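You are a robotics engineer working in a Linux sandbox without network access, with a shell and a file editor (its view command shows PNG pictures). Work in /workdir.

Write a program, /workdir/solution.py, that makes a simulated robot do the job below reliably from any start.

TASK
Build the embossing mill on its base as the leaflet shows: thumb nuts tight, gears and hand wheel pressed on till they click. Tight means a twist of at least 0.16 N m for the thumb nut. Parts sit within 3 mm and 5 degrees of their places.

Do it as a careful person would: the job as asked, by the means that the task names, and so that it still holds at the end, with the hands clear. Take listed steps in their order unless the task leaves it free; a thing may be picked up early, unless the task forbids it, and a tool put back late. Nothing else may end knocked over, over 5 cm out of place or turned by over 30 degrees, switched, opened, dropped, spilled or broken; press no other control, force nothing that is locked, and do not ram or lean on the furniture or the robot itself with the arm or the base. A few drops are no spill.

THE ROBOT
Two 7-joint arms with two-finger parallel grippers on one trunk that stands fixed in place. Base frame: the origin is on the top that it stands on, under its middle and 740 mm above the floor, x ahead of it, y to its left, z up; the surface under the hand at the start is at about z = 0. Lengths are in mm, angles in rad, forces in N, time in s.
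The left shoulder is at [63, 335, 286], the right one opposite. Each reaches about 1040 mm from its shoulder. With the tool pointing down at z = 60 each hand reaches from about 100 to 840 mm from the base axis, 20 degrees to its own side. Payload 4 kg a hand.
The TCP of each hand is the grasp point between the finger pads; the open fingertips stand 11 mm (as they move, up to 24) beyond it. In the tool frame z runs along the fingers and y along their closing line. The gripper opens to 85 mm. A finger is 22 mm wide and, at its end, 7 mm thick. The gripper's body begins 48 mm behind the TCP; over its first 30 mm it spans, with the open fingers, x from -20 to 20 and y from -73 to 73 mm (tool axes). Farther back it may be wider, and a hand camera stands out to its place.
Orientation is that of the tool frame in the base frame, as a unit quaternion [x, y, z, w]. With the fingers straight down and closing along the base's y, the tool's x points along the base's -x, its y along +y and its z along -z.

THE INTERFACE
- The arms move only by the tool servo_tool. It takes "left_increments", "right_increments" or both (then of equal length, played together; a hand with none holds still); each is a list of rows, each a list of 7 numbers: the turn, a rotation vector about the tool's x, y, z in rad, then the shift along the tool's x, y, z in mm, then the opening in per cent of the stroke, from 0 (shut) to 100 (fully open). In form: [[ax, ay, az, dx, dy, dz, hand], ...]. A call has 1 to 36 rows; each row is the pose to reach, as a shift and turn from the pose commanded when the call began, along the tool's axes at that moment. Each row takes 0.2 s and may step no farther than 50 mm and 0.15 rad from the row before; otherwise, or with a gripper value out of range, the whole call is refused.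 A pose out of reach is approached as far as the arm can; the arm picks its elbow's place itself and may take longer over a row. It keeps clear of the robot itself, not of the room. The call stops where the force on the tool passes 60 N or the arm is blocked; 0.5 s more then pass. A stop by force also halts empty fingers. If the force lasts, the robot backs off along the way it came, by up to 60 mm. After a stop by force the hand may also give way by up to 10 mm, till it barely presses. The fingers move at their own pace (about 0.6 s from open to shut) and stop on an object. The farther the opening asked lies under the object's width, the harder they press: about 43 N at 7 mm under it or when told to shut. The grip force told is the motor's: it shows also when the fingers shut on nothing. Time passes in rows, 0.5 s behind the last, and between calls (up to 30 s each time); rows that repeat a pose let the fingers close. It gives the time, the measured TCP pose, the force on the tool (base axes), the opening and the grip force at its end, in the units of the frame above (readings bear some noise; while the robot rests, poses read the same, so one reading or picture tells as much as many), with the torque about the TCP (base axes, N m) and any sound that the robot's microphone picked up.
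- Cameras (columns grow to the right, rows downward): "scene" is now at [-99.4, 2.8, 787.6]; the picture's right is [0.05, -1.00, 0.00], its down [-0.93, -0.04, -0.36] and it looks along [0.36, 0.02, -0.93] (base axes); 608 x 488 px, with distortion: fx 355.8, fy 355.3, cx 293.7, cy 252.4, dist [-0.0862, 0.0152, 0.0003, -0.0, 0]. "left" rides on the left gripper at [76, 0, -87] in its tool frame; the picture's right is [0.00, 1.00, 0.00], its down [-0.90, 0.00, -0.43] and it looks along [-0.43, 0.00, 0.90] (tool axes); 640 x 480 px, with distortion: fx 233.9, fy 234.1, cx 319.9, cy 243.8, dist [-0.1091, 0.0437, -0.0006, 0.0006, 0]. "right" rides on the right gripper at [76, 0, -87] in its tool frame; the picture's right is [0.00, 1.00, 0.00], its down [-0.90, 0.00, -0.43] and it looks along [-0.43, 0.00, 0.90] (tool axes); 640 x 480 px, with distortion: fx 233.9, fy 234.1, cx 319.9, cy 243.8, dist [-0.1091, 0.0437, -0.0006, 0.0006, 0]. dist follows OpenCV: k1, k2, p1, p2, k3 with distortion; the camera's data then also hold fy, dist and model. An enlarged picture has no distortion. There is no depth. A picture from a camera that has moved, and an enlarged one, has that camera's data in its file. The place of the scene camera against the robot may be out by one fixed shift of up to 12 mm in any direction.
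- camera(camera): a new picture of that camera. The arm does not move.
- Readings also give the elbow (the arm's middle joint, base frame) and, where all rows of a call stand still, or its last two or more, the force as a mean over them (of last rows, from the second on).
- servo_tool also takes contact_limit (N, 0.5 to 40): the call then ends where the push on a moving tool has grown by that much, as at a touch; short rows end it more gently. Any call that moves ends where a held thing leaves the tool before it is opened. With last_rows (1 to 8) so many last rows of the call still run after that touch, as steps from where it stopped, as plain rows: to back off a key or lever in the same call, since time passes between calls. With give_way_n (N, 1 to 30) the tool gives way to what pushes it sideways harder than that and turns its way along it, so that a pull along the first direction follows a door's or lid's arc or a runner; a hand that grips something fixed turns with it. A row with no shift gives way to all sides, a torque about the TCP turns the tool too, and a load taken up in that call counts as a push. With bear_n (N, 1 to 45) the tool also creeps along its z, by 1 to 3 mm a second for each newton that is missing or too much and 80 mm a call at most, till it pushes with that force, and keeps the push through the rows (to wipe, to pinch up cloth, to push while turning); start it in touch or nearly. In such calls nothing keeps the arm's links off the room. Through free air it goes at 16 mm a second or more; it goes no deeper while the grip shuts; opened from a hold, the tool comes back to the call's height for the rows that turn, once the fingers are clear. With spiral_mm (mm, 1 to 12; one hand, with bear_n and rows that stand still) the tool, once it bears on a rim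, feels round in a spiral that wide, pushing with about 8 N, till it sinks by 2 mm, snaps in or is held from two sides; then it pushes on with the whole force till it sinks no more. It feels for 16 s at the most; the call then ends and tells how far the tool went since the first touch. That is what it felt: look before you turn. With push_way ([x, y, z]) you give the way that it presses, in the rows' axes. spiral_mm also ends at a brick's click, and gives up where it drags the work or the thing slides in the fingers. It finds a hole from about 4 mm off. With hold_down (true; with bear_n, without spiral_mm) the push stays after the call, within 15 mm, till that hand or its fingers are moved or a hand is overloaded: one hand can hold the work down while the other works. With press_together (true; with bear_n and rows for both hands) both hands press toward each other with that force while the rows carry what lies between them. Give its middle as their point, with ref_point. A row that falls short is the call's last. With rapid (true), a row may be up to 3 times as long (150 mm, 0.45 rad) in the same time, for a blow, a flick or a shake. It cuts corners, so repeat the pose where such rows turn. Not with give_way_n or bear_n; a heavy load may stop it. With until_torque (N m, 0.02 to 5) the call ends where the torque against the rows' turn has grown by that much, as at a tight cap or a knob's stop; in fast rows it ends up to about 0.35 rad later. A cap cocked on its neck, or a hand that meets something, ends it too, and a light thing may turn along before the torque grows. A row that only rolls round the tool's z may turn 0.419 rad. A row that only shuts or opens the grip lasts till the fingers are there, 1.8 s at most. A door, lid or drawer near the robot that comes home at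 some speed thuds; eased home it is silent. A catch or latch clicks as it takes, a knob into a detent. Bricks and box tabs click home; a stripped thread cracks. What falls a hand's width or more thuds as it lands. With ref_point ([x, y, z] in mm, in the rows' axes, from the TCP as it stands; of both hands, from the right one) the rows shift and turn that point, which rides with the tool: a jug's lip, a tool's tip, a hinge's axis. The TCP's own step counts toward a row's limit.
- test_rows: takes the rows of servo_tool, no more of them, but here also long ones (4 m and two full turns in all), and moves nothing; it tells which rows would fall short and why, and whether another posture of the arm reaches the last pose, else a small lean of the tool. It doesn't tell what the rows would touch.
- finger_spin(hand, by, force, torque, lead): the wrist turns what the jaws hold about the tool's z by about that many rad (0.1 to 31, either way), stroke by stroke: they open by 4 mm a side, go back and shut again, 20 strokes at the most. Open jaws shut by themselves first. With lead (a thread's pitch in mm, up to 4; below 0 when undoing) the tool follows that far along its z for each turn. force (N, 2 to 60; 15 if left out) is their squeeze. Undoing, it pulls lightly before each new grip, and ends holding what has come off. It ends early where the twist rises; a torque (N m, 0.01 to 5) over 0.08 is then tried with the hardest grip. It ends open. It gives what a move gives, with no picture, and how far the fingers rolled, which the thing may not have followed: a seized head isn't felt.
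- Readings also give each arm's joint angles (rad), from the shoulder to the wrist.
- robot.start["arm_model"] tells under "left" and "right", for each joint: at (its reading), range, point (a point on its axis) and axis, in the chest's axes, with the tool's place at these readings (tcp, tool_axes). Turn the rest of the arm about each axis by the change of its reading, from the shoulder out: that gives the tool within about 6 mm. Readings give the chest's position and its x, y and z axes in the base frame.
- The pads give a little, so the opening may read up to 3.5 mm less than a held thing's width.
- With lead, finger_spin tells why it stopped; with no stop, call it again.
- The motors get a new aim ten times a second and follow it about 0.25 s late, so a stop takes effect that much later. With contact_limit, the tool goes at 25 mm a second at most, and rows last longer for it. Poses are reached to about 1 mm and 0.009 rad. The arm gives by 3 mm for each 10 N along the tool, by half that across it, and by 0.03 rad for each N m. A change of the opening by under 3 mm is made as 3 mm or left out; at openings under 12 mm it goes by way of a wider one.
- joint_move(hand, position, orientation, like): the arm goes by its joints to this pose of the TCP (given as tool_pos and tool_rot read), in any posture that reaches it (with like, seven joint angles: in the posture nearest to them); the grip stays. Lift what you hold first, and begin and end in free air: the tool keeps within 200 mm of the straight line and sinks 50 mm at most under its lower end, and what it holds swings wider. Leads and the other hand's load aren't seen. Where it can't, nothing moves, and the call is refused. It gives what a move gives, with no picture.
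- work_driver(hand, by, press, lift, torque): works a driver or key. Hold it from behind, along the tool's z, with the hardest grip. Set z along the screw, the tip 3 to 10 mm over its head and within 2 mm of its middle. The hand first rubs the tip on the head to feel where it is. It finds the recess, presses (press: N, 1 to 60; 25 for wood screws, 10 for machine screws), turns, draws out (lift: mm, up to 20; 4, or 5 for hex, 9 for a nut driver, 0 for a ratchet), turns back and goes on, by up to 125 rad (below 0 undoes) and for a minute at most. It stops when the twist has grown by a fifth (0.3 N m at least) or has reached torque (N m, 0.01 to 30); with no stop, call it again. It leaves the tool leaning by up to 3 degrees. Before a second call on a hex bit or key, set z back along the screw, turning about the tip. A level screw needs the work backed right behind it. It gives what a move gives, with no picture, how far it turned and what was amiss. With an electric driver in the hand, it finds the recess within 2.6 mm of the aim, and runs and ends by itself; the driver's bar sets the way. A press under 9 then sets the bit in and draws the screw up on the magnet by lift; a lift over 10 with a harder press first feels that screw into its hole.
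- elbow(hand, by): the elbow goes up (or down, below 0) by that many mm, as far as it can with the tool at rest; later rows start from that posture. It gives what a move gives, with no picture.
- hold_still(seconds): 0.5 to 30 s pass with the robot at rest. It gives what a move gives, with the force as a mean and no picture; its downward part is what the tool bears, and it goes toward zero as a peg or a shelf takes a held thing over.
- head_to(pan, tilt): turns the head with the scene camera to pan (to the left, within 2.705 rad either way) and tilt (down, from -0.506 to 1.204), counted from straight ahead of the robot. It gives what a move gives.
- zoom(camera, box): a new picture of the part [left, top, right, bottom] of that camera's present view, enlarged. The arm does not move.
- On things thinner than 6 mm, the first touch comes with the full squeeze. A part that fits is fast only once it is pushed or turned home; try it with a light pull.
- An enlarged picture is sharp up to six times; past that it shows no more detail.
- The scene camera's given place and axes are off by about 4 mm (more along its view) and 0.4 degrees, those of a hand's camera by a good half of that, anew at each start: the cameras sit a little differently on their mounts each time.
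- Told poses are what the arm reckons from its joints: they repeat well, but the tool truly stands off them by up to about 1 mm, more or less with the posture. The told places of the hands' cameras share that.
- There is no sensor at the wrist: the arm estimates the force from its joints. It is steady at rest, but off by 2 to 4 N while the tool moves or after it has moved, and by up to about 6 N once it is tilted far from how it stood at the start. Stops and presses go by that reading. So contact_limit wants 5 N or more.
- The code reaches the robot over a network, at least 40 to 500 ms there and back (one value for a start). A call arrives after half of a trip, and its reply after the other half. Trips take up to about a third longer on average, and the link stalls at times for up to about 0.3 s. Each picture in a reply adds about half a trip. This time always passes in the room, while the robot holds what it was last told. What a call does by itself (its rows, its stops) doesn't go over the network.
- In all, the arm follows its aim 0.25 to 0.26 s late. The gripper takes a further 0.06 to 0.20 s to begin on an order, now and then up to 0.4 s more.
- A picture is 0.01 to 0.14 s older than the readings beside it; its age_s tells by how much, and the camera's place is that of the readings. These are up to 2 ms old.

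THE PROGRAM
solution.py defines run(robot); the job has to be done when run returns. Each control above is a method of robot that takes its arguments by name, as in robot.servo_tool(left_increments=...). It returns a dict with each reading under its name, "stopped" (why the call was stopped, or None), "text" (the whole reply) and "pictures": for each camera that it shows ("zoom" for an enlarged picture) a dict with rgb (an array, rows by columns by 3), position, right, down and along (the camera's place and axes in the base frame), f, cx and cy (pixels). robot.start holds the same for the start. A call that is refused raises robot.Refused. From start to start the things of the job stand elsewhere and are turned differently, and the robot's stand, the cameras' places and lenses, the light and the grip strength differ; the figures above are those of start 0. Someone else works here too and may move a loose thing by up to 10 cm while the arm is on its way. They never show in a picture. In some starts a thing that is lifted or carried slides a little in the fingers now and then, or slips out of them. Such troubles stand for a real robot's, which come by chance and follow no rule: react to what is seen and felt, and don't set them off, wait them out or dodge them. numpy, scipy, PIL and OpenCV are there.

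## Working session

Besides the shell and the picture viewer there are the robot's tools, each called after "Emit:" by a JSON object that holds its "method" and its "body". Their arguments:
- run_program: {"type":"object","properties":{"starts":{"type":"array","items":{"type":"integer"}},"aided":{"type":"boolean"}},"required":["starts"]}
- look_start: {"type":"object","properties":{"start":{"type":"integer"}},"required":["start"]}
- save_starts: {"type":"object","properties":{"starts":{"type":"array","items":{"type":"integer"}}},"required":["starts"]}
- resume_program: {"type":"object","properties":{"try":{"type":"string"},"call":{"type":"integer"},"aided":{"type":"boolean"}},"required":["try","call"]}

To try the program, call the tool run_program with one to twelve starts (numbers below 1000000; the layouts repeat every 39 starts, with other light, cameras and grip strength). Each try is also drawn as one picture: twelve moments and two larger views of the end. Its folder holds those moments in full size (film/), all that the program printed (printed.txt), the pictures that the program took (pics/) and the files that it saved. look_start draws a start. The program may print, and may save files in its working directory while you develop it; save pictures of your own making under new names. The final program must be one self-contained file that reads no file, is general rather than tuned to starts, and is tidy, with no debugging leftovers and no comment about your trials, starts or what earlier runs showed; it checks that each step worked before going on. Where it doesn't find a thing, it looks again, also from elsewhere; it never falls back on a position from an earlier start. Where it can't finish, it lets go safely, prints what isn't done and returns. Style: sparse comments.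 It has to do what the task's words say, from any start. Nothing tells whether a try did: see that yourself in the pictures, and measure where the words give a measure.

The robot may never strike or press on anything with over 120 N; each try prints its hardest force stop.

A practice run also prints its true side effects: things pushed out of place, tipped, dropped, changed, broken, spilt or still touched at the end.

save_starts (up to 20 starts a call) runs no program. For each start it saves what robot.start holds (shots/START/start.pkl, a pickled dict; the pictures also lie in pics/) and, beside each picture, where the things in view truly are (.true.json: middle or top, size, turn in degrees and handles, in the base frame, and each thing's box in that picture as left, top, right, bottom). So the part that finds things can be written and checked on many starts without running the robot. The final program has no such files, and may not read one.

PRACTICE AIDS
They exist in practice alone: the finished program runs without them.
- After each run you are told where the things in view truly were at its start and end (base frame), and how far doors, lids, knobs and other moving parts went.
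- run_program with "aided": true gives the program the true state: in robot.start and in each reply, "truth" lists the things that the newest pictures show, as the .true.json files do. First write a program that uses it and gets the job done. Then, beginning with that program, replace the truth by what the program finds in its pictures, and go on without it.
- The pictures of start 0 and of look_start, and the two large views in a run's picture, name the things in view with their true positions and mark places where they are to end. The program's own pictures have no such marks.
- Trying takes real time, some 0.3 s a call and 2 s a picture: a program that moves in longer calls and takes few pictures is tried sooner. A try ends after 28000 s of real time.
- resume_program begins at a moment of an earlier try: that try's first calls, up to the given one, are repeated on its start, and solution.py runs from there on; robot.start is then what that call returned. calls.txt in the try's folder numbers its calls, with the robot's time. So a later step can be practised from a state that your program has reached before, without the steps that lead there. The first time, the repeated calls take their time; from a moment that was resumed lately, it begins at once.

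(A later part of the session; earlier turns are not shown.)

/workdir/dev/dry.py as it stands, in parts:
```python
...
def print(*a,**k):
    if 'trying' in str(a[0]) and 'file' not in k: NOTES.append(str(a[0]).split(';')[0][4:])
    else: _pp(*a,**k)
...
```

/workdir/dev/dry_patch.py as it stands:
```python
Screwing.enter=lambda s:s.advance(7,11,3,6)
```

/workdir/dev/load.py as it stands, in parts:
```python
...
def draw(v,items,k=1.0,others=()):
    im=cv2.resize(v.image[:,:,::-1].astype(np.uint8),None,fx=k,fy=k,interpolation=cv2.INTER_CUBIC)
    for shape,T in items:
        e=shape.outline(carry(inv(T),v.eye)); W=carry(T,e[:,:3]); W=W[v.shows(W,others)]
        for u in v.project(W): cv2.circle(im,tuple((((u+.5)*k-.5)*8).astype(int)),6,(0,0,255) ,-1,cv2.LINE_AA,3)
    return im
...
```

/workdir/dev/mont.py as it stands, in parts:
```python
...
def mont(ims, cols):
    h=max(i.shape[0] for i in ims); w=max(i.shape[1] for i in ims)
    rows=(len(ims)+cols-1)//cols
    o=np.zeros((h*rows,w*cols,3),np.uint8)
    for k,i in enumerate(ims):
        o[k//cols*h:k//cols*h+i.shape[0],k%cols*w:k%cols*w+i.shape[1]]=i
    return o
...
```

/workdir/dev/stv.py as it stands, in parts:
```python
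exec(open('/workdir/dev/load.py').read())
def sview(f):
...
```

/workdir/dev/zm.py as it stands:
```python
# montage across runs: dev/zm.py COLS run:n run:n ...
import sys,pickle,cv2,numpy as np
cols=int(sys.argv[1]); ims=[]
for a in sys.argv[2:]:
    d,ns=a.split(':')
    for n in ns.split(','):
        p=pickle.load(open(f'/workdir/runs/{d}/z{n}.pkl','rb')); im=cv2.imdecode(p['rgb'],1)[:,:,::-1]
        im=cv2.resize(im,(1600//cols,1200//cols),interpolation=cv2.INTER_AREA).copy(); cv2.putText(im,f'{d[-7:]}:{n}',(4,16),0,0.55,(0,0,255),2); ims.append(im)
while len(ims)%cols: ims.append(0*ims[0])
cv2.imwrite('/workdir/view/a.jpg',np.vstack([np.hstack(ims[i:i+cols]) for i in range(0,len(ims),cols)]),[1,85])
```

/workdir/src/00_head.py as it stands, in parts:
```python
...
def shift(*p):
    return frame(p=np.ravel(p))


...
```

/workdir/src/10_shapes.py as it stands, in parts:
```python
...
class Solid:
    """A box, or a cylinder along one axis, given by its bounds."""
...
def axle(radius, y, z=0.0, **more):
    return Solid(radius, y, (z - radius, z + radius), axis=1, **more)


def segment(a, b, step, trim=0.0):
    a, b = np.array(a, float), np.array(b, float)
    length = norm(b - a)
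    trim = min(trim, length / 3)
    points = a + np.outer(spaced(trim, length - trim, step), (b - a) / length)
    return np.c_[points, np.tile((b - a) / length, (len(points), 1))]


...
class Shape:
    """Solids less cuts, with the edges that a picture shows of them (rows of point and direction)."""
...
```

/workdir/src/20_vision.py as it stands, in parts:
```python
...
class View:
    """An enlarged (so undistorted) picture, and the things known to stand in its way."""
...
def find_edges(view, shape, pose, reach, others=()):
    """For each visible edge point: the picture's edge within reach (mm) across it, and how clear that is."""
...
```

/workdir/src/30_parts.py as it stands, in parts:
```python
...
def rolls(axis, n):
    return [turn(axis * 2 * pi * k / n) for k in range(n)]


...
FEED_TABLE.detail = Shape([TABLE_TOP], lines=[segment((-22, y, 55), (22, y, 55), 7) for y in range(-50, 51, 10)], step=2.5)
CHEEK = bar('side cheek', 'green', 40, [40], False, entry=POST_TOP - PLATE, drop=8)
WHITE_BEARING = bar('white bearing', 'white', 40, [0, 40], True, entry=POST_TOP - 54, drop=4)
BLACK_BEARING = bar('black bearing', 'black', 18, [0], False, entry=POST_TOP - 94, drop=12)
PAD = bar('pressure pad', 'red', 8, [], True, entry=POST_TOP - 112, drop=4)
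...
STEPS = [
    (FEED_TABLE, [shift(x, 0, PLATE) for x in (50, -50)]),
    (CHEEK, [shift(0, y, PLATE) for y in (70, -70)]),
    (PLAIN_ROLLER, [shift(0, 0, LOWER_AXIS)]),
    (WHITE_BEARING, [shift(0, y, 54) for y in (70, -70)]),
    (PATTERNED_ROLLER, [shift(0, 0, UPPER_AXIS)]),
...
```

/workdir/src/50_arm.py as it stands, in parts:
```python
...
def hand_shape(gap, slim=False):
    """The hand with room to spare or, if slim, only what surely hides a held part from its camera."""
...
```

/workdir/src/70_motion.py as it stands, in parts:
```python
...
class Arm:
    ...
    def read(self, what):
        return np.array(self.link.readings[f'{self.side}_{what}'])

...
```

```bash
cd /workdir; cat /tmp/dry1.txt | cut -c1-50; cat > /tmp/gr2.py <<'E'
exec(open('/workdir/dev/load.py').read())
out=pickle.load(open('/tmp/gr.pkl','rb')); KINDS={k.name:k for k,_ in STEPS}
def gshape(h,z): return Shape([Solid(42,10,(0,h),edged=False)],[axle(6.3,10,z)],[segment((x,-10,z),(x,10,z),2,1.5) for x in (-6.3,6.3)])
G={'black bearing':gshape(18,0),'side cheek':gshape(40,40)}
def ev(view,shape,pose):
    _,_,_,clear,offset,scale=find_edges(view,shape,pose,1.5)
    on=np.sqrt(clear)*np.exp(-(offset/max(1.0*scale,1.3))**2)
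    return on
res=[]
for run,n,name,r,pose,p,corr,tool,gap in out:
    if r<0.5: continue
    p=dict(p); p['rgb']=cv2.imdecode(p['rgb'],1); v=View(p,corr,[(hand_shape(gap,True),tool)]); k=KINDS[name]
    R=[shift(k.shape.mid)@T@shift(-k.shape.mid) for T in rolls(X,2)]
    e=[ev(v,G[name],pose@T) for T in R]
    res.append((run,n,name,[(len(x),round(float(x.mean()),2) if len(x) else 0) for x in e],v,pose))
for name in G:
    for i in (0,1):
        a=[x[3][i][1] for x in res if x[2]==name and x[3][i][0]>=6]; print(name,i,len(a),np.sort(a))
bad=[x for x in res if x[3][1][0]*(x[3][1][1]-.33)>x[3][0][0]*(x[3][0][1]-.33)]
for x in bad: print(x[:4])
ims=[]
for x in bad[:20]:
    im=draw(x[4],[],1); cv2.putText(im,f'{x[0]} {x[1]} {x[3]}',(5,22),0,.6,(0,0,255),2); ims.append(im)
cv2.imwrite('/workdir/view/a.jpg',cv2.resize(mont(ims,5),None,fx=.6,fy=.6,interpolation=cv2.INTER_AREA),[1,90])
E
OMP_NUM_THREADS=1 python3 /tmp/gr2.py
```

```text
2 73s 435sim 257calls c4 c4 way6s feed:r feed:rt10
black bearing 0 4 [0.88 0.91 0.96 0.97]
black bearing 1 119 [0.12 0.15 0.15 0.17 0.17 0.17 0.17 0.18 0.19 0.19 0.2  0.21 0.21 0.21 0.21 0.21 0.21 0.21 0.21 0.21 0.22 0.22 0.22 0.23 0.23 0.23 0.23 0.23 0.23 0.24 0.24 0.24 0.24 0.24 0.24 0.24 0.24 0.25 0.25
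 0.25 0.25 0.25 0.26 0.26 0.26 0.27 0.27 0.27 0.27 0.27 0.27 0.27 0.27 0.27 0.27 0.28 0.28 0.28 0.28 0.28 0.29 0.29 0.29 0.29 0.29 0.29 0.29 0.29 0.29 0.3  0.3  0.3  0.31 0.31 0.31 0.31 0.31 0.31
 0.31 0.31 0.31 0.32 0.32 0.32 0.32 0.32 0.32 0.32 0.33 0.33 0.33 0.34 0.34 0.34 0.34 0.34 0.34 0.35 0.35 0.36 0.36 0.37 0.37 0.37 0.37 0.37 0.39 0.39 0.39 0.39 0.4  0.41 0.42 0.43 0.44 0.78 0.82
 0.89 0.89]
side cheek 0 187 [0.2  0.21 0.24 0.28 0.3  0.32 0.52 0.52 0.55 0.62 0.66 0.71 0.75 0.76 0.76 0.77 0.78 0.78 0.79 0.8  0.8  0.8  0.8  0.81 0.81 0.81 0.81 0.82 0.82 0.82 0.82 0.82 0.82 0.83 0.83 0.83 0.83 0.83 0.84
 0.84 0.84 0.84 0.84 0.84 0.84 0.84 0.84 0.84 0.84 0.85 0.85 0.85 0.85 0.85 0.85 0.85 0.85 0.85 0.85 0.85 0.85 0.86 0.86 0.86 0.86 0.86 0.86 0.86 0.86 0.86 0.86 0.86 0.86 0.87 0.87 0.87 0.87 0.87
 0.87 0.87 0.87 0.87 0.87 0.87 0.87 0.87 0.87 0.87 0.87 0.87 0.87 0.87 0.87 0.88 0.88 0.88 0.88 0.88 0.88 0.88 0.88 0.88 0.88 0.89 0.89 0.89 0.89 0.89 0.89 0.9  0.9  0.9  0.9  0.9  0.9  0.9  0.91
 0.91 0.91 0.91 0.91 0.91 0.91 0.91 0.91 0.92 0.92 0.92 0.92 0.92 0.92 0.92 0.92 0.92 0.92 0.92 0.92 0.93 0.93 0.93 0.93 0.93 0.93 0.94 0.94 0.94 0.94 0.94 0.94 0.94 0.95 0.95 0.95 0.95 0.95 0.95
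 0.95 0.95 0.96 0.96 0.96 0.96 0.96 0.96 0.96 0.96 0.97 0.97 0.97 0.97 0.97 0.98 0.98 0.98 0.98 0.99 0.99 0.99 0.99 0.99 0.99 0.99 0.99 0.99 0.99 0.99 0.99]
side cheek 1 36 [0.09 0.09 0.1  0.1  0.12 0.12 0.13 0.15 0.16 0.17 0.19 0.2  0.21 0.21 0.22 0.22 0.22 0.22 0.23 0.23 0.24 0.25 0.25 0.26 0.27 0.29 0.3  0.32 0.33 0.35 0.36 0.37 0.38 0.46 0.92 0.93]
('027_start1', 192, 'black bearing', [(0, 0), (20, 0.34)])
('027_start10', 173, 'black bearing', [(0, 0), (18, 0.34)])
('027_start10', 175, 'black bearing', [(0, 0), (18, 0.37)])
('027_start11', 202, 'side cheek', [(17, 0.24), (0, 0)])
('027_start11', 215, 'side cheek', [(20, 0.28), (0, 0)])
('027_start11', 217, 'side cheek', [(20, 0.21), (0, 0)])
('027_start11', 229, 'side cheek', [(0, 0), (18, 0.37)])
('027_start11', 231, 'side cheek', [(0, 0), (18, 0.46)])
('027_start2', 170, 'black bearing', [(0, 0), (18, 0.37)])
('027_start2', 187, 'black bearing', [(0, 0), (18, 0.36)])
('027_start5', 156, 'black bearing', [(0, 0), (18, 0.35)])
('027_start6', 385, 'black bearing', [(0, 0), (18, 0.4)])
('027_start6', 387, 'black bearing', [(0, 0), (18, 0.37)])
('027_start9', 154, 'black bearing', [(0, 0), (18, 0.39)])
('028_start14', 144, 'side cheek', [(0, 0), (16, 0.36)])
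('028_start14', 332, 'black bearing', [(0, 0), (18, 0.34)])
('028_start14', 334, 'black bearing', [(0, 0), (18, 0.43)])
('028_start15', 443, 'black bearing', [(0, 0), (16, 0.44)])
('028_start18', 218, 'black bearing', [(0, 0), (18, 0.34)])
('028_start21', 126, 'side cheek', [(20, 0.32), (0, 0)])
('028_start21', 129, 'side cheek', [(20, 0.2), (0, 0)])
('028_start23', 222, 'black bearing', [(0, 0), (18, 0.41)])
('028_start23', 238, 'black bearing', [(0, 0), (18, 0.39)])
('030_start47', 163, 'side cheek', [(0, 0), (20, 0.93)])
('030_start47', 165, 'side cheek', [(0, 0), (20, 0.92)])
('030_start47', 375, 'black bearing', [(0, 0), (18, 0.37)])
('030_start53', 222, 'black bearing', [(0, 0), (18, 0.34)])
('030_start53', 295, 'black bearing', [(0, 0), (21, 0.82)])
('030_start53', 297, 'black bearing', [(0, 0), (21, 0.89)])
('030_start57', 94, 'side cheek', [(18, 0.3), (0, 0)])
('030_start57', 213, 'black bearing', [(0, 0), (18, 0.34)])
('030_start57', 233, 'black bearing', [(0, 0), (18, 0.39)])
('030_start57', 249, 'black bearing', [(0, 0), (18, 0.42)])
('030_start57', 251, 'black bearing', [(0, 0), (18, 0.35)])
('030_start58', 255, 'black bearing', [(0, 0), (18, 0.36)])
('030_start69', 866, 'black bearing', [(0, 0), (18, 0.39)])
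('030_start69', 929, 'black bearing', [(0, 0), (18, 0.89)])
('030_start69', 931, 'black bearing', [(0, 0), (18, 0.78)])
```

```bash
cd /workdir; ps aux | grep dry.py | head -3; python3 dev/zm.py 4 030_start47:163,165 030_start57:94 028_start21:126,129 027_start11:202,229,231; dev/l 030_start47 60 215 200 | grep -v " sv "| cut -c1-200 | head -70
```

```text
agent    15949  0.0  0.0   4320  2644 ?        S    05:48   0:00 grep dry.py
60 sight_load 0.76 moved [ 0.7 -1.66 -0.3 ] [ 0.07 -0.47 -0.08] at [ 0.1 -0.92 26.78]
61 sight_seat (([ 0.14, -0.73, 0.54, -0.06, 0.09, 0.04]), 'part', ([ 0.46, 0.97, 37.88, 0.14, -0.19, -0.06])) (2.2s)
63 advance (True, (0.4, 4.5, 4, 8), 'part', ([ 0.61, 0.11, 0.98, 0.14, -0.19, -0.06])) (3.3s)
63 advance (True, (0.4, 4.5, 45, 15), 'part', ([ 0.61, 0.11, 0.98, 0.14, -0.19, -0.06])) (0.0s)
66 offset ('feed table', 0.85, ([-0.27, 0.53, -0.41, 0.53, 0.31, 0.02])) (1.2s)
66 RESULT True
66 CKPT p2 call 66
66 ===== 3 side cheek
66 choose ('side cheek', 'right', 4.49, 'grasp', ([ 0. , -0. , 53.58, -0. , -180. , -0. ]), 'tilt', 0, 'open', (36.0), 'rel', 0.0, ([ 0., -70., 14.])) (9.5s)
70 update 17 [('side cheek', 302.1, 291.5, 19.5, 177, 'r0t0', 1.77), ('pressure pad', 257.7, 370.5, 3.7, 92, 'r0t0', 1.63)]
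70 choose ('side cheek', 'right', 2.69, 'grasp', ([ -0.01, 0. , 53.59, 0. , 179.98, 0. ]), 'tilt', 0, 'open', (36.0), 'rel', 0.0, ([ 0., -70., 14.])) (4.3s)
74 sight_load 0.87 moved [ 0.01 0.45 -0.93] [ 0.35 -0.31 -0.04] at [ 0.01 0.45 32.66]
75 PRINT the side cheek left the fingers; trying again
80 update 17 [('black bearing', 148.7, 225.0, 8.6, 98, 'r0t0', 1.66), ('blue gear', 202.8, -14.7, 6.0, 23, 'r0t0', 1.58), ('yellow gear', 383.5, -7.6, 6.0, 20, 'r0t0', 1.53), ('plain roller', 426.1, 1
87 trace side cheek 4 [] (6s)
87 choose ('side cheek', 'left', 7.49, 'grasp', ([ 7.6 , -0. , 53.28, -161.1 , 0. , 80.3 ]), 'tilt', 53, 'open', (36.0), 'rel', 7.0, ([ 0., -70., 14.])) (4.4s)
91 update 17 [('side cheek', 173.6, 366.7, 20.2, 99, 'r0t0', 1.85), ('pressure pad', 259.3, 368.6, 3.6, 92, 'r0t0', 1.81)]
91 choose ('side cheek', 'left', 6.13, 'grasp', ([ 15.34, -0. , 56.84, -166.49, 0. , 68.42]), 'tilt', 45, 'open', (36.0), 'rel', 8.0, ([ 0., 70., 14.])) (8.4s)
95 sight_load 0.81 moved [-0.46 0.15 -1.03] [ 0.26 -0.04 -0.31] at [14.54 0.15 35.95]
96 PRINT the side cheek left the fingers; trying again
101 update 18 [('side cheek', 295.5, 397.9, 9.8, -106, 'r2t90', 1.76), ('pressure pad', 217.8, 381.9, 3.9, 116, 'r0t0', 1.74), ('black bearing', 148.9, 222.6, 8.7, 98, 'r0t0', 1.67), ('side cheek', 32
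108 trace side cheek 4 [(295.6, 397.7, 10.0, 'r2t90', 1.75), (322.6, 321.5, 10.3, 'r2t90', 1.69)] (49s)
108 choose ('side cheek', 'left', 4.01, 'grasp', ([ -6.05, 17.11, 20. , -28.7 , 111.02, -111.02]), 'tilt', 29, 'open', (56.0), 'rel', 0.0, 'RELOCATE') (8.9s)
111 update 18 [('pressure pad', 217.3, 381.4, 3.8, 116, 'r0t0', 1.77), ('side cheek', 295.3, 397.2, 9.8, -106, 'r2t90', 1.76), ('side cheek', 322.3, 321.0, 10.2, 170, 'r2t90', 1.54)]
111 choose ('side cheek', 'left', 2.75, 'grasp', ([ -5.88, 17.11, 20. , -28.29, 111.31, -111.31]), 'tilt', 29, 'open', (56.0), 'rel', 0.0, 'RELOCATE') (13.9s)
115 sight_load 0.86 moved [ 0.47 0.39 -0.32] [ 0.07 -0.2 -0.14] at [ 3.47 0.39 17.52]
118 sight_load 0.87 moved [1.56 0.22 2.4 ] [-0.01 -1.8 -0.01] at [ 5.03 0.61 19.92]
122 choose ('side cheek', 'left', 7.65, 'grasp', ([ -7.67, -0. , 53.24, 0. , 126.86, -0. ]), 'tilt', 37, 'open', (36.0), 'rel', 7.1, ([ 0., -70., 14.])) (11.8s)
125 update 18 [('side cheek', 574.2, -348.8, 43.3, -100, 'r1t91', 1.76)]
125 choose ('side cheek', 'left', 6.59, 'grasp', ([ -8.97, 0. , 53.75, 0. , 126.06, -0. ]), 'tilt', 37, 'open', (36.0), 'rel', 7.0, ([ 0., -70., 14.])) (16.4s)
129 sight_load 0.76 moved [ 0.06 -0.35 1.28] [ 0.05 -1.24 -0.13] at [22.06 -0.35 28.4 ]
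131 sight_load 0.8 moved [-1.58 1.1 -0.33] [0.12 0.21 0.15] at [20.49 0.74 28.06]
132 sight_seat (([ 0. , 0.13, 0.32, -0.03, -0.06, 0. ]), 'part', ([ 0.08, -0.81, 149.68, 0.12, -0.14, -0.42])) (2.0s)
134 advance (True, (110.0, 112.5, 4, 8), 'part', ([ -0.73, -0.19, 109.27, 0.02, 0.37, 0.14])) (5.0s)
135 advance (True, ((7.401429480176777), 10.5, 45, 15), 'part', ([-0.39, -0.76, 7.55, -0.04, 0.22, 0.04])) (9.3s)
138 offset ('side cheek', 0.91, ([ 0.22, 0.08, -0.06, 0.07, -0.04, -0.03])) (1.1s)
138 RESULT True
138 CKPT p3 call 138
138 ===== 4 side cheek
138 choose ('side cheek', 'left', 3.95, 'grasp', ([ -6.06, 17.11, 20. , -28.72, 111.01, -111.01]), 'tilt', 29, 'open', (56.0), 'rel', 0.0, 'RELOCATE') (3.8s)
141 update 17 [('side cheek', 321.9, 321.7, 9.9, 171, 'r2t90', 1.81)]
141 choose ('side cheek', 'left', 2.7, 'grasp', ([ -6.03, 17.11, 20. , -28.65, 111.06, -111.06]), 'tilt', 29, 'open', (56.0), 'rel', 0.0, 'RELOCATE') (8.8s)
145 sight_load 0.87 moved [0.26 0.39 0.86] [ 0.02 -0.51 -0.09] at [ 3.26 0.39 18.75]
149 sight_load 0.89 moved [0.62 0.08 1.49] [-0.18 0.38 -0. ] at [ 3.88 0.47 20.24]
153 choose ('side cheek', 'left', 7.66, 'grasp', ([ -7.72, -0. , 53.21, 0. , 126.74, -0. ]), 'tilt', 37, 'open', (36.0), 'rel', 7.2, ([ 0., 70., 14.])) (6.4s)
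157 update 17 [('side cheek', 573.9, -350.6, 42.0, 91, 'r1t90', 1.77)]
157 choose ('side cheek', 'left', 3.53, 'grasp', ([-51.61, -0. , 8.59, 0. , 52.94, 0. ]), 'tilt', 37, 'open', (36.0), 'rel', 0.0, 'RELOCATE') (6.6s)
159 update 17 [('side cheek', 573.4, -352.1, 41.0, 85, 'r1t90', 1.75)]
159 choose ('side cheek', 'left', 3.2, 'grasp', ([-51.48, -0. , 8.32, -0. , 52.59, -0. ]), 'tilt', 37, 'open', (36.0), 'rel', 0.0, 'RELOCATE') (10.6s)
163 sight_load 0.87 moved [ 0.51 0.62 -1.03] [-0.2 0.05 0.16] at [22.51 0.62 46.96]
165 sight_load 0.86 moved [-0.07 -0.23 -0.3 ] [ 0.05 -0.13 0.07] at [22.45 0.39 46.66]
169 choose ('side cheek', 'left', 8.29, 'grasp', ([ -7.63, -0. , 53.27, 0. , 126.94, 0. ]), 'tilt', 37, 'open', (36.0), 'rel', 7.1, ([ 0., 70., 14.])) (6.3s)
172 update 17 [('side cheek', 375.0, 375.9, 41.8, -7, 'r1t90', 1.71)]
172 choose ('side cheek', 'left', 7.05, 'grasp', ([ -7.61, -0. , 53.28, 0. , 127. , -0. ]), 'tilt', 37, 'open', (36.0), 'rel', 7.0, ([ 0., 70., 14.])) (2.1s)
174 update 17 [('side cheek', 374.4, 375.9, 41.3, 134, 'r1t90', 1.71)]
174 choose ('side cheek', 'left', 7.42, 'grasp', ([ -8.72, 0. , 53.91, 0. , 126.64, 0. ]), 'tilt', 37, 'open', (36.0), 'rel', 6.6, ([ 0., 70., 14.])) (2.6s)
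176 update 17 [('side cheek', 374.8, 375.9, 41.8, 84, 'r1t90', 1.7)]
176 choose ('side cheek', 'left', 7.05, 'grasp', ([ -7.59, -0. , 53.29, -0. , 127.04, 0. ]), 'tilt', 37, 'open', (36.0), 'rel', 7.0, ([ 0., 70., 14.])) (1.2s)
178 update 17 [('side cheek', 374.6, 375.8, 41.9, 92, 'r1t90', 1.67)]
178 choose ('side cheek', 'left', 7.3, 'grasp', ([ -7.64, 0. , 53.26, -0. , 126.93, -0. ]), 'tilt', 37, 'open', (36.0), 'rel', 7.1, ([ 0., 70., 14.])) (2.0s)
180 update 17 [('side cheek', 374.9, 375.8, 41.8, 86, 'r1t90', 1.72)]
180 choose ('side cheek', 'left', 7.05, 'grasp', ([ -7.59, 0. , 53.29, -0. , 127.04, -0. ]), 'tilt', 37, 'open', (36.0), 'rel', 7.0, ([ 0., 70., 14.])) (3.3s)
182 update 17 [('side cheek', 374.8, 375.8, 41.1, 62, 'r1t90', 1.75)]
182 choose ('side cheek', 'left', 7.45, 'grasp', ([ -8.72, 0. , 53.91, -0. , 126.65, -0. ]), 'tilt', 37, 'open', (36.0), 'rel', 6.6, ([ 0., 70., 14.])) (8.8s)
184 update 17 [('side cheek', 375.4, 376.0, 42.1, -38, 'r1t91', 1.7)]
184 choose ('side cheek', 'left', 7.34, 'grasp', ([ -8.82, -0. , 53.85, -0. , 126.42, -0. ]), 'tilt', 37, 'open', (36.0), 'rel', 6.7, ([ 0., 70., 14.])) (5.9s)
186 update 17 [('side cheek', 374.8, 375.8, 41.2, 99, 'r1t90', 1.72)]
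186 choose ('side cheek', 'left', 7.42, 'grasp', ([ -8.74, 0. , 53.89, 0. , 126.59, 0. ]), 'tilt', 37, 'open', (36.0), 'rel', 6.6, ([ 0., 70., 14.])) (2.7s)
188 update 17 [('side cheek', 375.6, 376.2, 42.1, -25, 'r1t90', 1.68)]
188 choose ('side cheek', 'left', 7.35, 'grasp', ([ -8.75, 0. , 53.89, -0. , 126.58, -0. ]), 'tilt', 37, 'open', (36.0), 'rel', 6.6, ([ 0., 70., 14.])) (3.3s)
```

View /workdir/view/a.jpg

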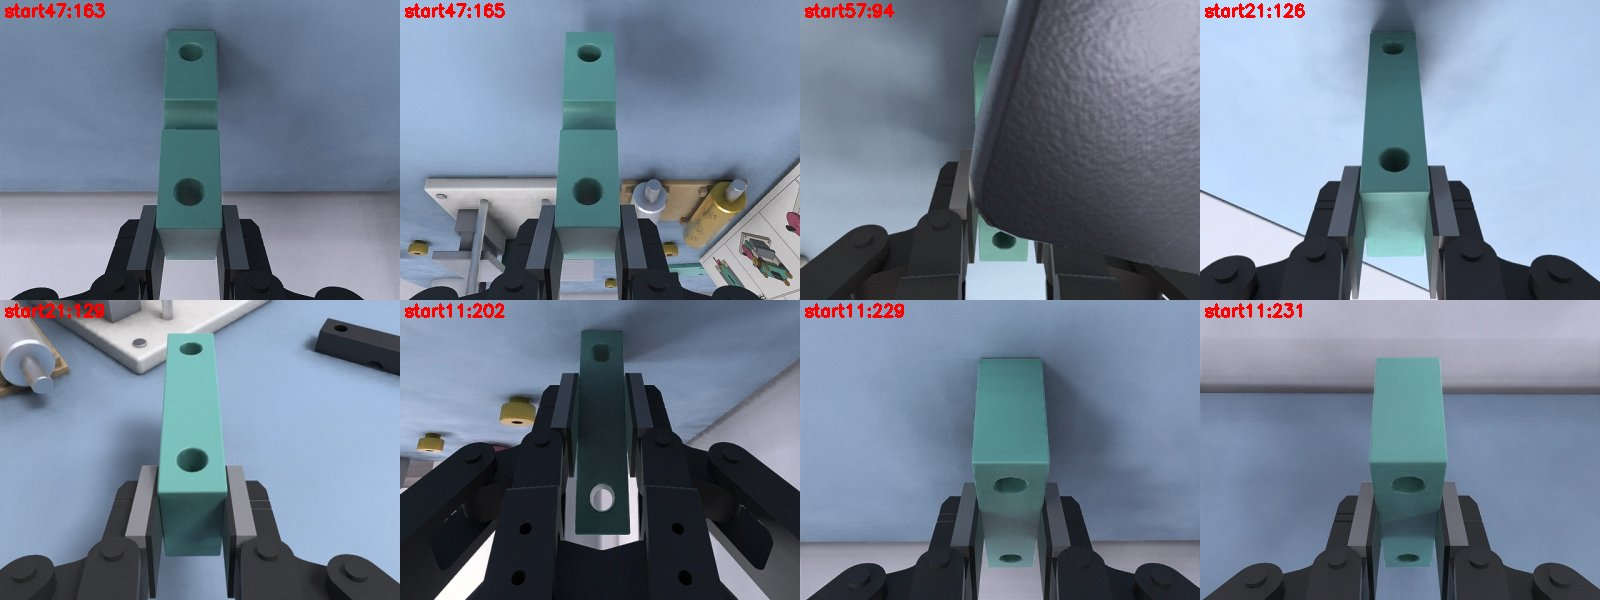

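```bash
cd /workdir; dev/l 030_start69 28 50 260 | grep -v " sv " ; dev/l 030_start69 1000 1060 260 | grep -v " sv "; cat /tmp/dry1.txt | cut -c1-400
```

```text
28 update 18 [('hand wheel', 352.6, -341.9, 20.0, -7, 'r0t0', 1.85), ('pressure pad', 246.6, 56.6, 3.9, 91, 'r0t0', 1.81), ('side cheek', 288.7, 233.4, 19.9, 64, 'r0t0', 1.77), ('black bearing', 351.5, 7.8, 9.0, 8, 'r0t0', 1.75), ('blue gear', 487.7, -345.1, 6
28 CKPT prepared call 28
28 mill [ 298.47 -189.57 0.03 -0.01 0.04 0.08] bench [-349.25 -599.53 452.63 604.72] corr [([-1.33, 0.95, -5.11, -0.29, -0.1 , 0.01]), ([-0.43, 0.99, -1.91, -0.2 , 0.16, 0.01]), ([ -4.49, 8.94, -14.96, 0.18, 0.19, -0.07])]
28 ===== 0 way
28 choose ('side cheek', 'left', 5.8, 'grasp', ([ 40.37, 0. , 47.66, -166.31, 0. , 68.87]), 'tilt', 45, 'open', (36.0), 'rel', 0.0, 'RELOCATE') (11.3s)
31 update 18 [('side cheek', 290.0, -80.4, 19.8, 6, 'r0t0', 1.76), ('black bearing', 350.1, 8.3, 8.6, 8, 'r0t0', 1.4)]
31 choose ('side cheek', 'left', 4.4, 'grasp', ([-39.74, -0. , 46.19, 174.23, -0. , 45.19]), 'tilt', 29, 'open', (28.0), 'rel', 0.0, 'RELOCATE') (9.3s)
36 update 18 [('side cheek', 291.8, -80.1, 20.1, 6, 'r0t0', 1.75), ('black bearing', 352.1, 8.3, 8.3, 8, 'r0t0', 1.49)]
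36 choose ('side cheek', 'left', 4.09, 'grasp', ([ 40.33, -0. , 47.7 , -166.35, 0. , 68.76]), 'tilt', 45, 'open', (36.0), 'rel', 0.0, 'RELOCATE') (18.2s)
40 update 18 [('side cheek', 290.0, -80.5, 20.2, 6, 'r0t0', 1.74), ('black bearing', 349.7, 8.3, 8.6, 8, 'r0t0', 1.41)]
40 choose ('side cheek', 'left', 4.43, 'grasp', ([-39.76, 0. , 46.18, 174.22, -0. , 45.23]), 'tilt', 29, 'open', (28.0), 'rel', 0.0, 'RELOCATE') (21.3s)
44 update 18 [('side cheek', 292.0, -80.0, 20.2, 6, 'r0t0', 1.76), ('black bearing', 352.3, 8.4, 8.3, 8, 'r0t0', 1.5)]
44 choose ('side cheek', 'left', 4.08, 'grasp', ([ 40.31, 0. , 47.71, -166.37, 0. , 68.72]), 'tilt', 45, 'open', (36.0), 'rel', 0.0, 'RELOCATE') (18.9s)
48 update 18 [('side cheek', 290.0, -80.6, 20.1, 6, 'r0t0', 1.74), ('black bearing', 349.7, 8.2, 8.6, 8, 'r0t0', 1.44)]
48 choose ('side cheek', 'left', 4.44, 'grasp', ([-39.76, -0. , 46.18, 174.22, -0. , 45.24]), 'tilt', 29, 'open', (28.0), 'rel', 0.0, 'RELOCATE') (10.2s)
1000 offset ('pressure pad', 0.73, ([-0.35, -0.55, 7.7 , 1.22, -0.12, -0.21])) (0.7s)
1004 pressed 0.1 moment [ 0.21 -0.14 0.1 ]
1005 push ('felt', 3.6) (19.6s)
1006 offset ('pressure pad', 0.8, ([-0.19, -0.5 , 7.43, 1.32, 0.13, -0.38])) (0.8s)
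1006 PRINT the pressure pad is not on its seat; trying again
1009 update 7 [('thumb nut', 193.1, -460.7, 9.0, 0, 'r0t0', 1.65), ('hand wheel', 351.8, -343.8, 20.4, 41, 'r0t0', 1.62), ('thumb nut', 253.0, -316.0, 8.9, 0, 'r0t0', 1.61), ('yellow gear', 263.3, -398.2, 6.0, 12, 'r0t0', 1.51)]
1016 trace pressure pad 4 [] (2s)
1016 PRINT SEARCH
1023 update 8 [('hand wheel', 352.6, -341.9, 20.0, -21, 'r0t0', 1.79), ('blue gear', 487.7, -345.1, 6.0, 10, 'r0t0', 1.74), ('thumb nut', 304.4, -504.6, 9.0, 0, 'r0t0', 1.73), ('thumb nut', 254.2, -314.6, 8.9, 0, 'r0t0', 1.68), ('top bridge', 438.2, -463.4, 16
1023 choose ('pressure pad', 'right', 6.39, 'grasp', ([ 30.06, 18.27, 4. , 89. , -15.69, -15.69]), 'tilt', 20, 'open', (13.0), 'rel', 0.0, 'RELOCATE') (2.8s)
1026 update 8 [('hand wheel', 351.9, -343.6, 20.9, 41, 'r0t0', 1.61), ('thumb nut', 252.0, -315.8, 9.1, 0, 'r0t0', 1.17)]
1027 update 7 [('blue gear', 486.3, -346.6, 6.4, 10, 'r0t0', 1.77), ('thumb nut', 302.3, -506.6, 8.9, 0, 'r0t0', 1.62), ('thumb nut', 253.0, -316.5, 9.0, 0, 'r0t0', 1.6), ('hand wheel', 351.9, -343.5, 20.5, 41, 'r0t0', 1.58), ('top bridge', 437.6, -464.8, 16.3
1030 update 7 [('blue gear', 485.8, -346.4, 6.1, 10, 'r0t0', 1.72), ('thumb nut', 302.4, -505.9, 8.9, 0, 'r0t0', 1.64), ('thumb nut', 193.3, -460.1, 8.9, 0, 'r0t0', 1.59), ('thumb nut', 253.1, -315.5, 8.9, 0, 'r0t0', 1.57), ('yellow gear', 263.0, -397.8, 6.0, 
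1037 trace pressure pad 4 [] (4s)
1037 PRINT SEARCH
1044 update 8 [('hand wheel', 352.6, -342.0, 20.0, -7, 'r0t0', 1.79), ('blue gear', 487.7, -345.0, 6.0, 10, 'r0t0', 1.73), ('thumb nut', 304.3, -504.6, 9.0, 0, 'r0t0', 1.72), ('thumb nut', 254.2, -314.6, 8.9, 0, 'r0t0', 1.71), ('top bridge', 438.2, -463.4, 16.
1044 choose ('pressure pad', 'right', 6.39, 'grasp', ([ -30.06, 18.27, 4. , -20.52, 116.4 , -116.4 ]), 'tilt', 20, 'open', (13.0), 'rel', 0.0, 'RELOCATE') (2.9s)
1047 update 8 [('hand wheel', 351.9, -343.6, 21.0, 41, 'r0t0', 1.62), ('thumb nut', 252.1, -316.0, 9.1, 0, 'r0t0', 1.04)]
1048 update 8 [('blue gear', 486.3, -346.6, 6.4, 10, 'r0t0', 1.78), ('thumb nut', 302.0, -506.7, 8.9, 0, 'r0t0', 1.65), ('hand wheel', 351.9, -343.3, 20.5, 36, 'r0t0', 1.59), ('thumb nut', 252.9, -316.3, 9.1, 0, 'r0t0', 1.39), ('thumb nut', 198.5, -457.7, 9.0,
1051 update 7 [('blue gear', 485.7, -346.2, 6.1, 10, 'r0t0', 1.7), ('thumb nut', 302.2, -505.9, 8.9, 0, 'r0t0', 1.65), ('thumb nut', 252.8, -315.4, 8.9, 0, 'r0t0', 1.57), ('hand wheel', 351.3, -343.3, 20.3, 39, 'r0t0', 1.57), ('yellow gear', 262.8, -397.7, 6.0
1058 trace pressure pad 4 [] (4s)
1058 PRINT SEARCH
2 73s 435sim 257calls c4 c4 way6s feed:r feed:rt10 side:r side:l plai:lr21(10s) whit:r whit:r patt:r blac:rr10 blac:rt10r12 pres:r pres:r top:r thum:rt45(9s) thum:r thum:r thum:rt10 yell:rt80[otherpush] blue:rt61(12s) hand:rt73
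```

```bash
cd /workdir; cat /tmp/dry1.txt | tail -40; ps aux | grep dry | head; wc -l src/*.py
```

```text
2 73s 435sim 257calls c4 c4 way6s feed:r feed:rt10 side:r side:l plai:lr21(10s) whit:r whit:r patt:r blac:rr10 blac:rt10r12 pres:r pres:r top:r thum:rt45(9s) thum:r thum:r thum:rt10 yell:rt80[otherpush] blue:rt61(12s) hand:rt73
6 113s 481sim 272calls c4 c4 way1s feed:r feed:l side:l side:l plai:lt10r22 whit:l whit:l+(11s) patt:lt10 blac:lr10 blac:rr10 pres:r pres:r top:r thum:r thum:r thum:r(10s) thum:rt29(9s) yell:rt90(12s) blue:rt74+(39s) hand:rt73
agent    16021  0.0  0.0   3616  2204 ?        R    05:51   0:00 grep dry
    80 src/00_head.py
   150 src/10_shapes.py
   117 src/20_vision.py
   135 src/30_parts.py
   138 src/40_detect.py
    51 src/45_stereo.py
   162 src/50_arm.py
   237 src/60_world.py
   315 src/70_motion.py
   156 src/80_plan.py
   262 src/85_fit.py
   385 src/90_job.py
  2188 total
```

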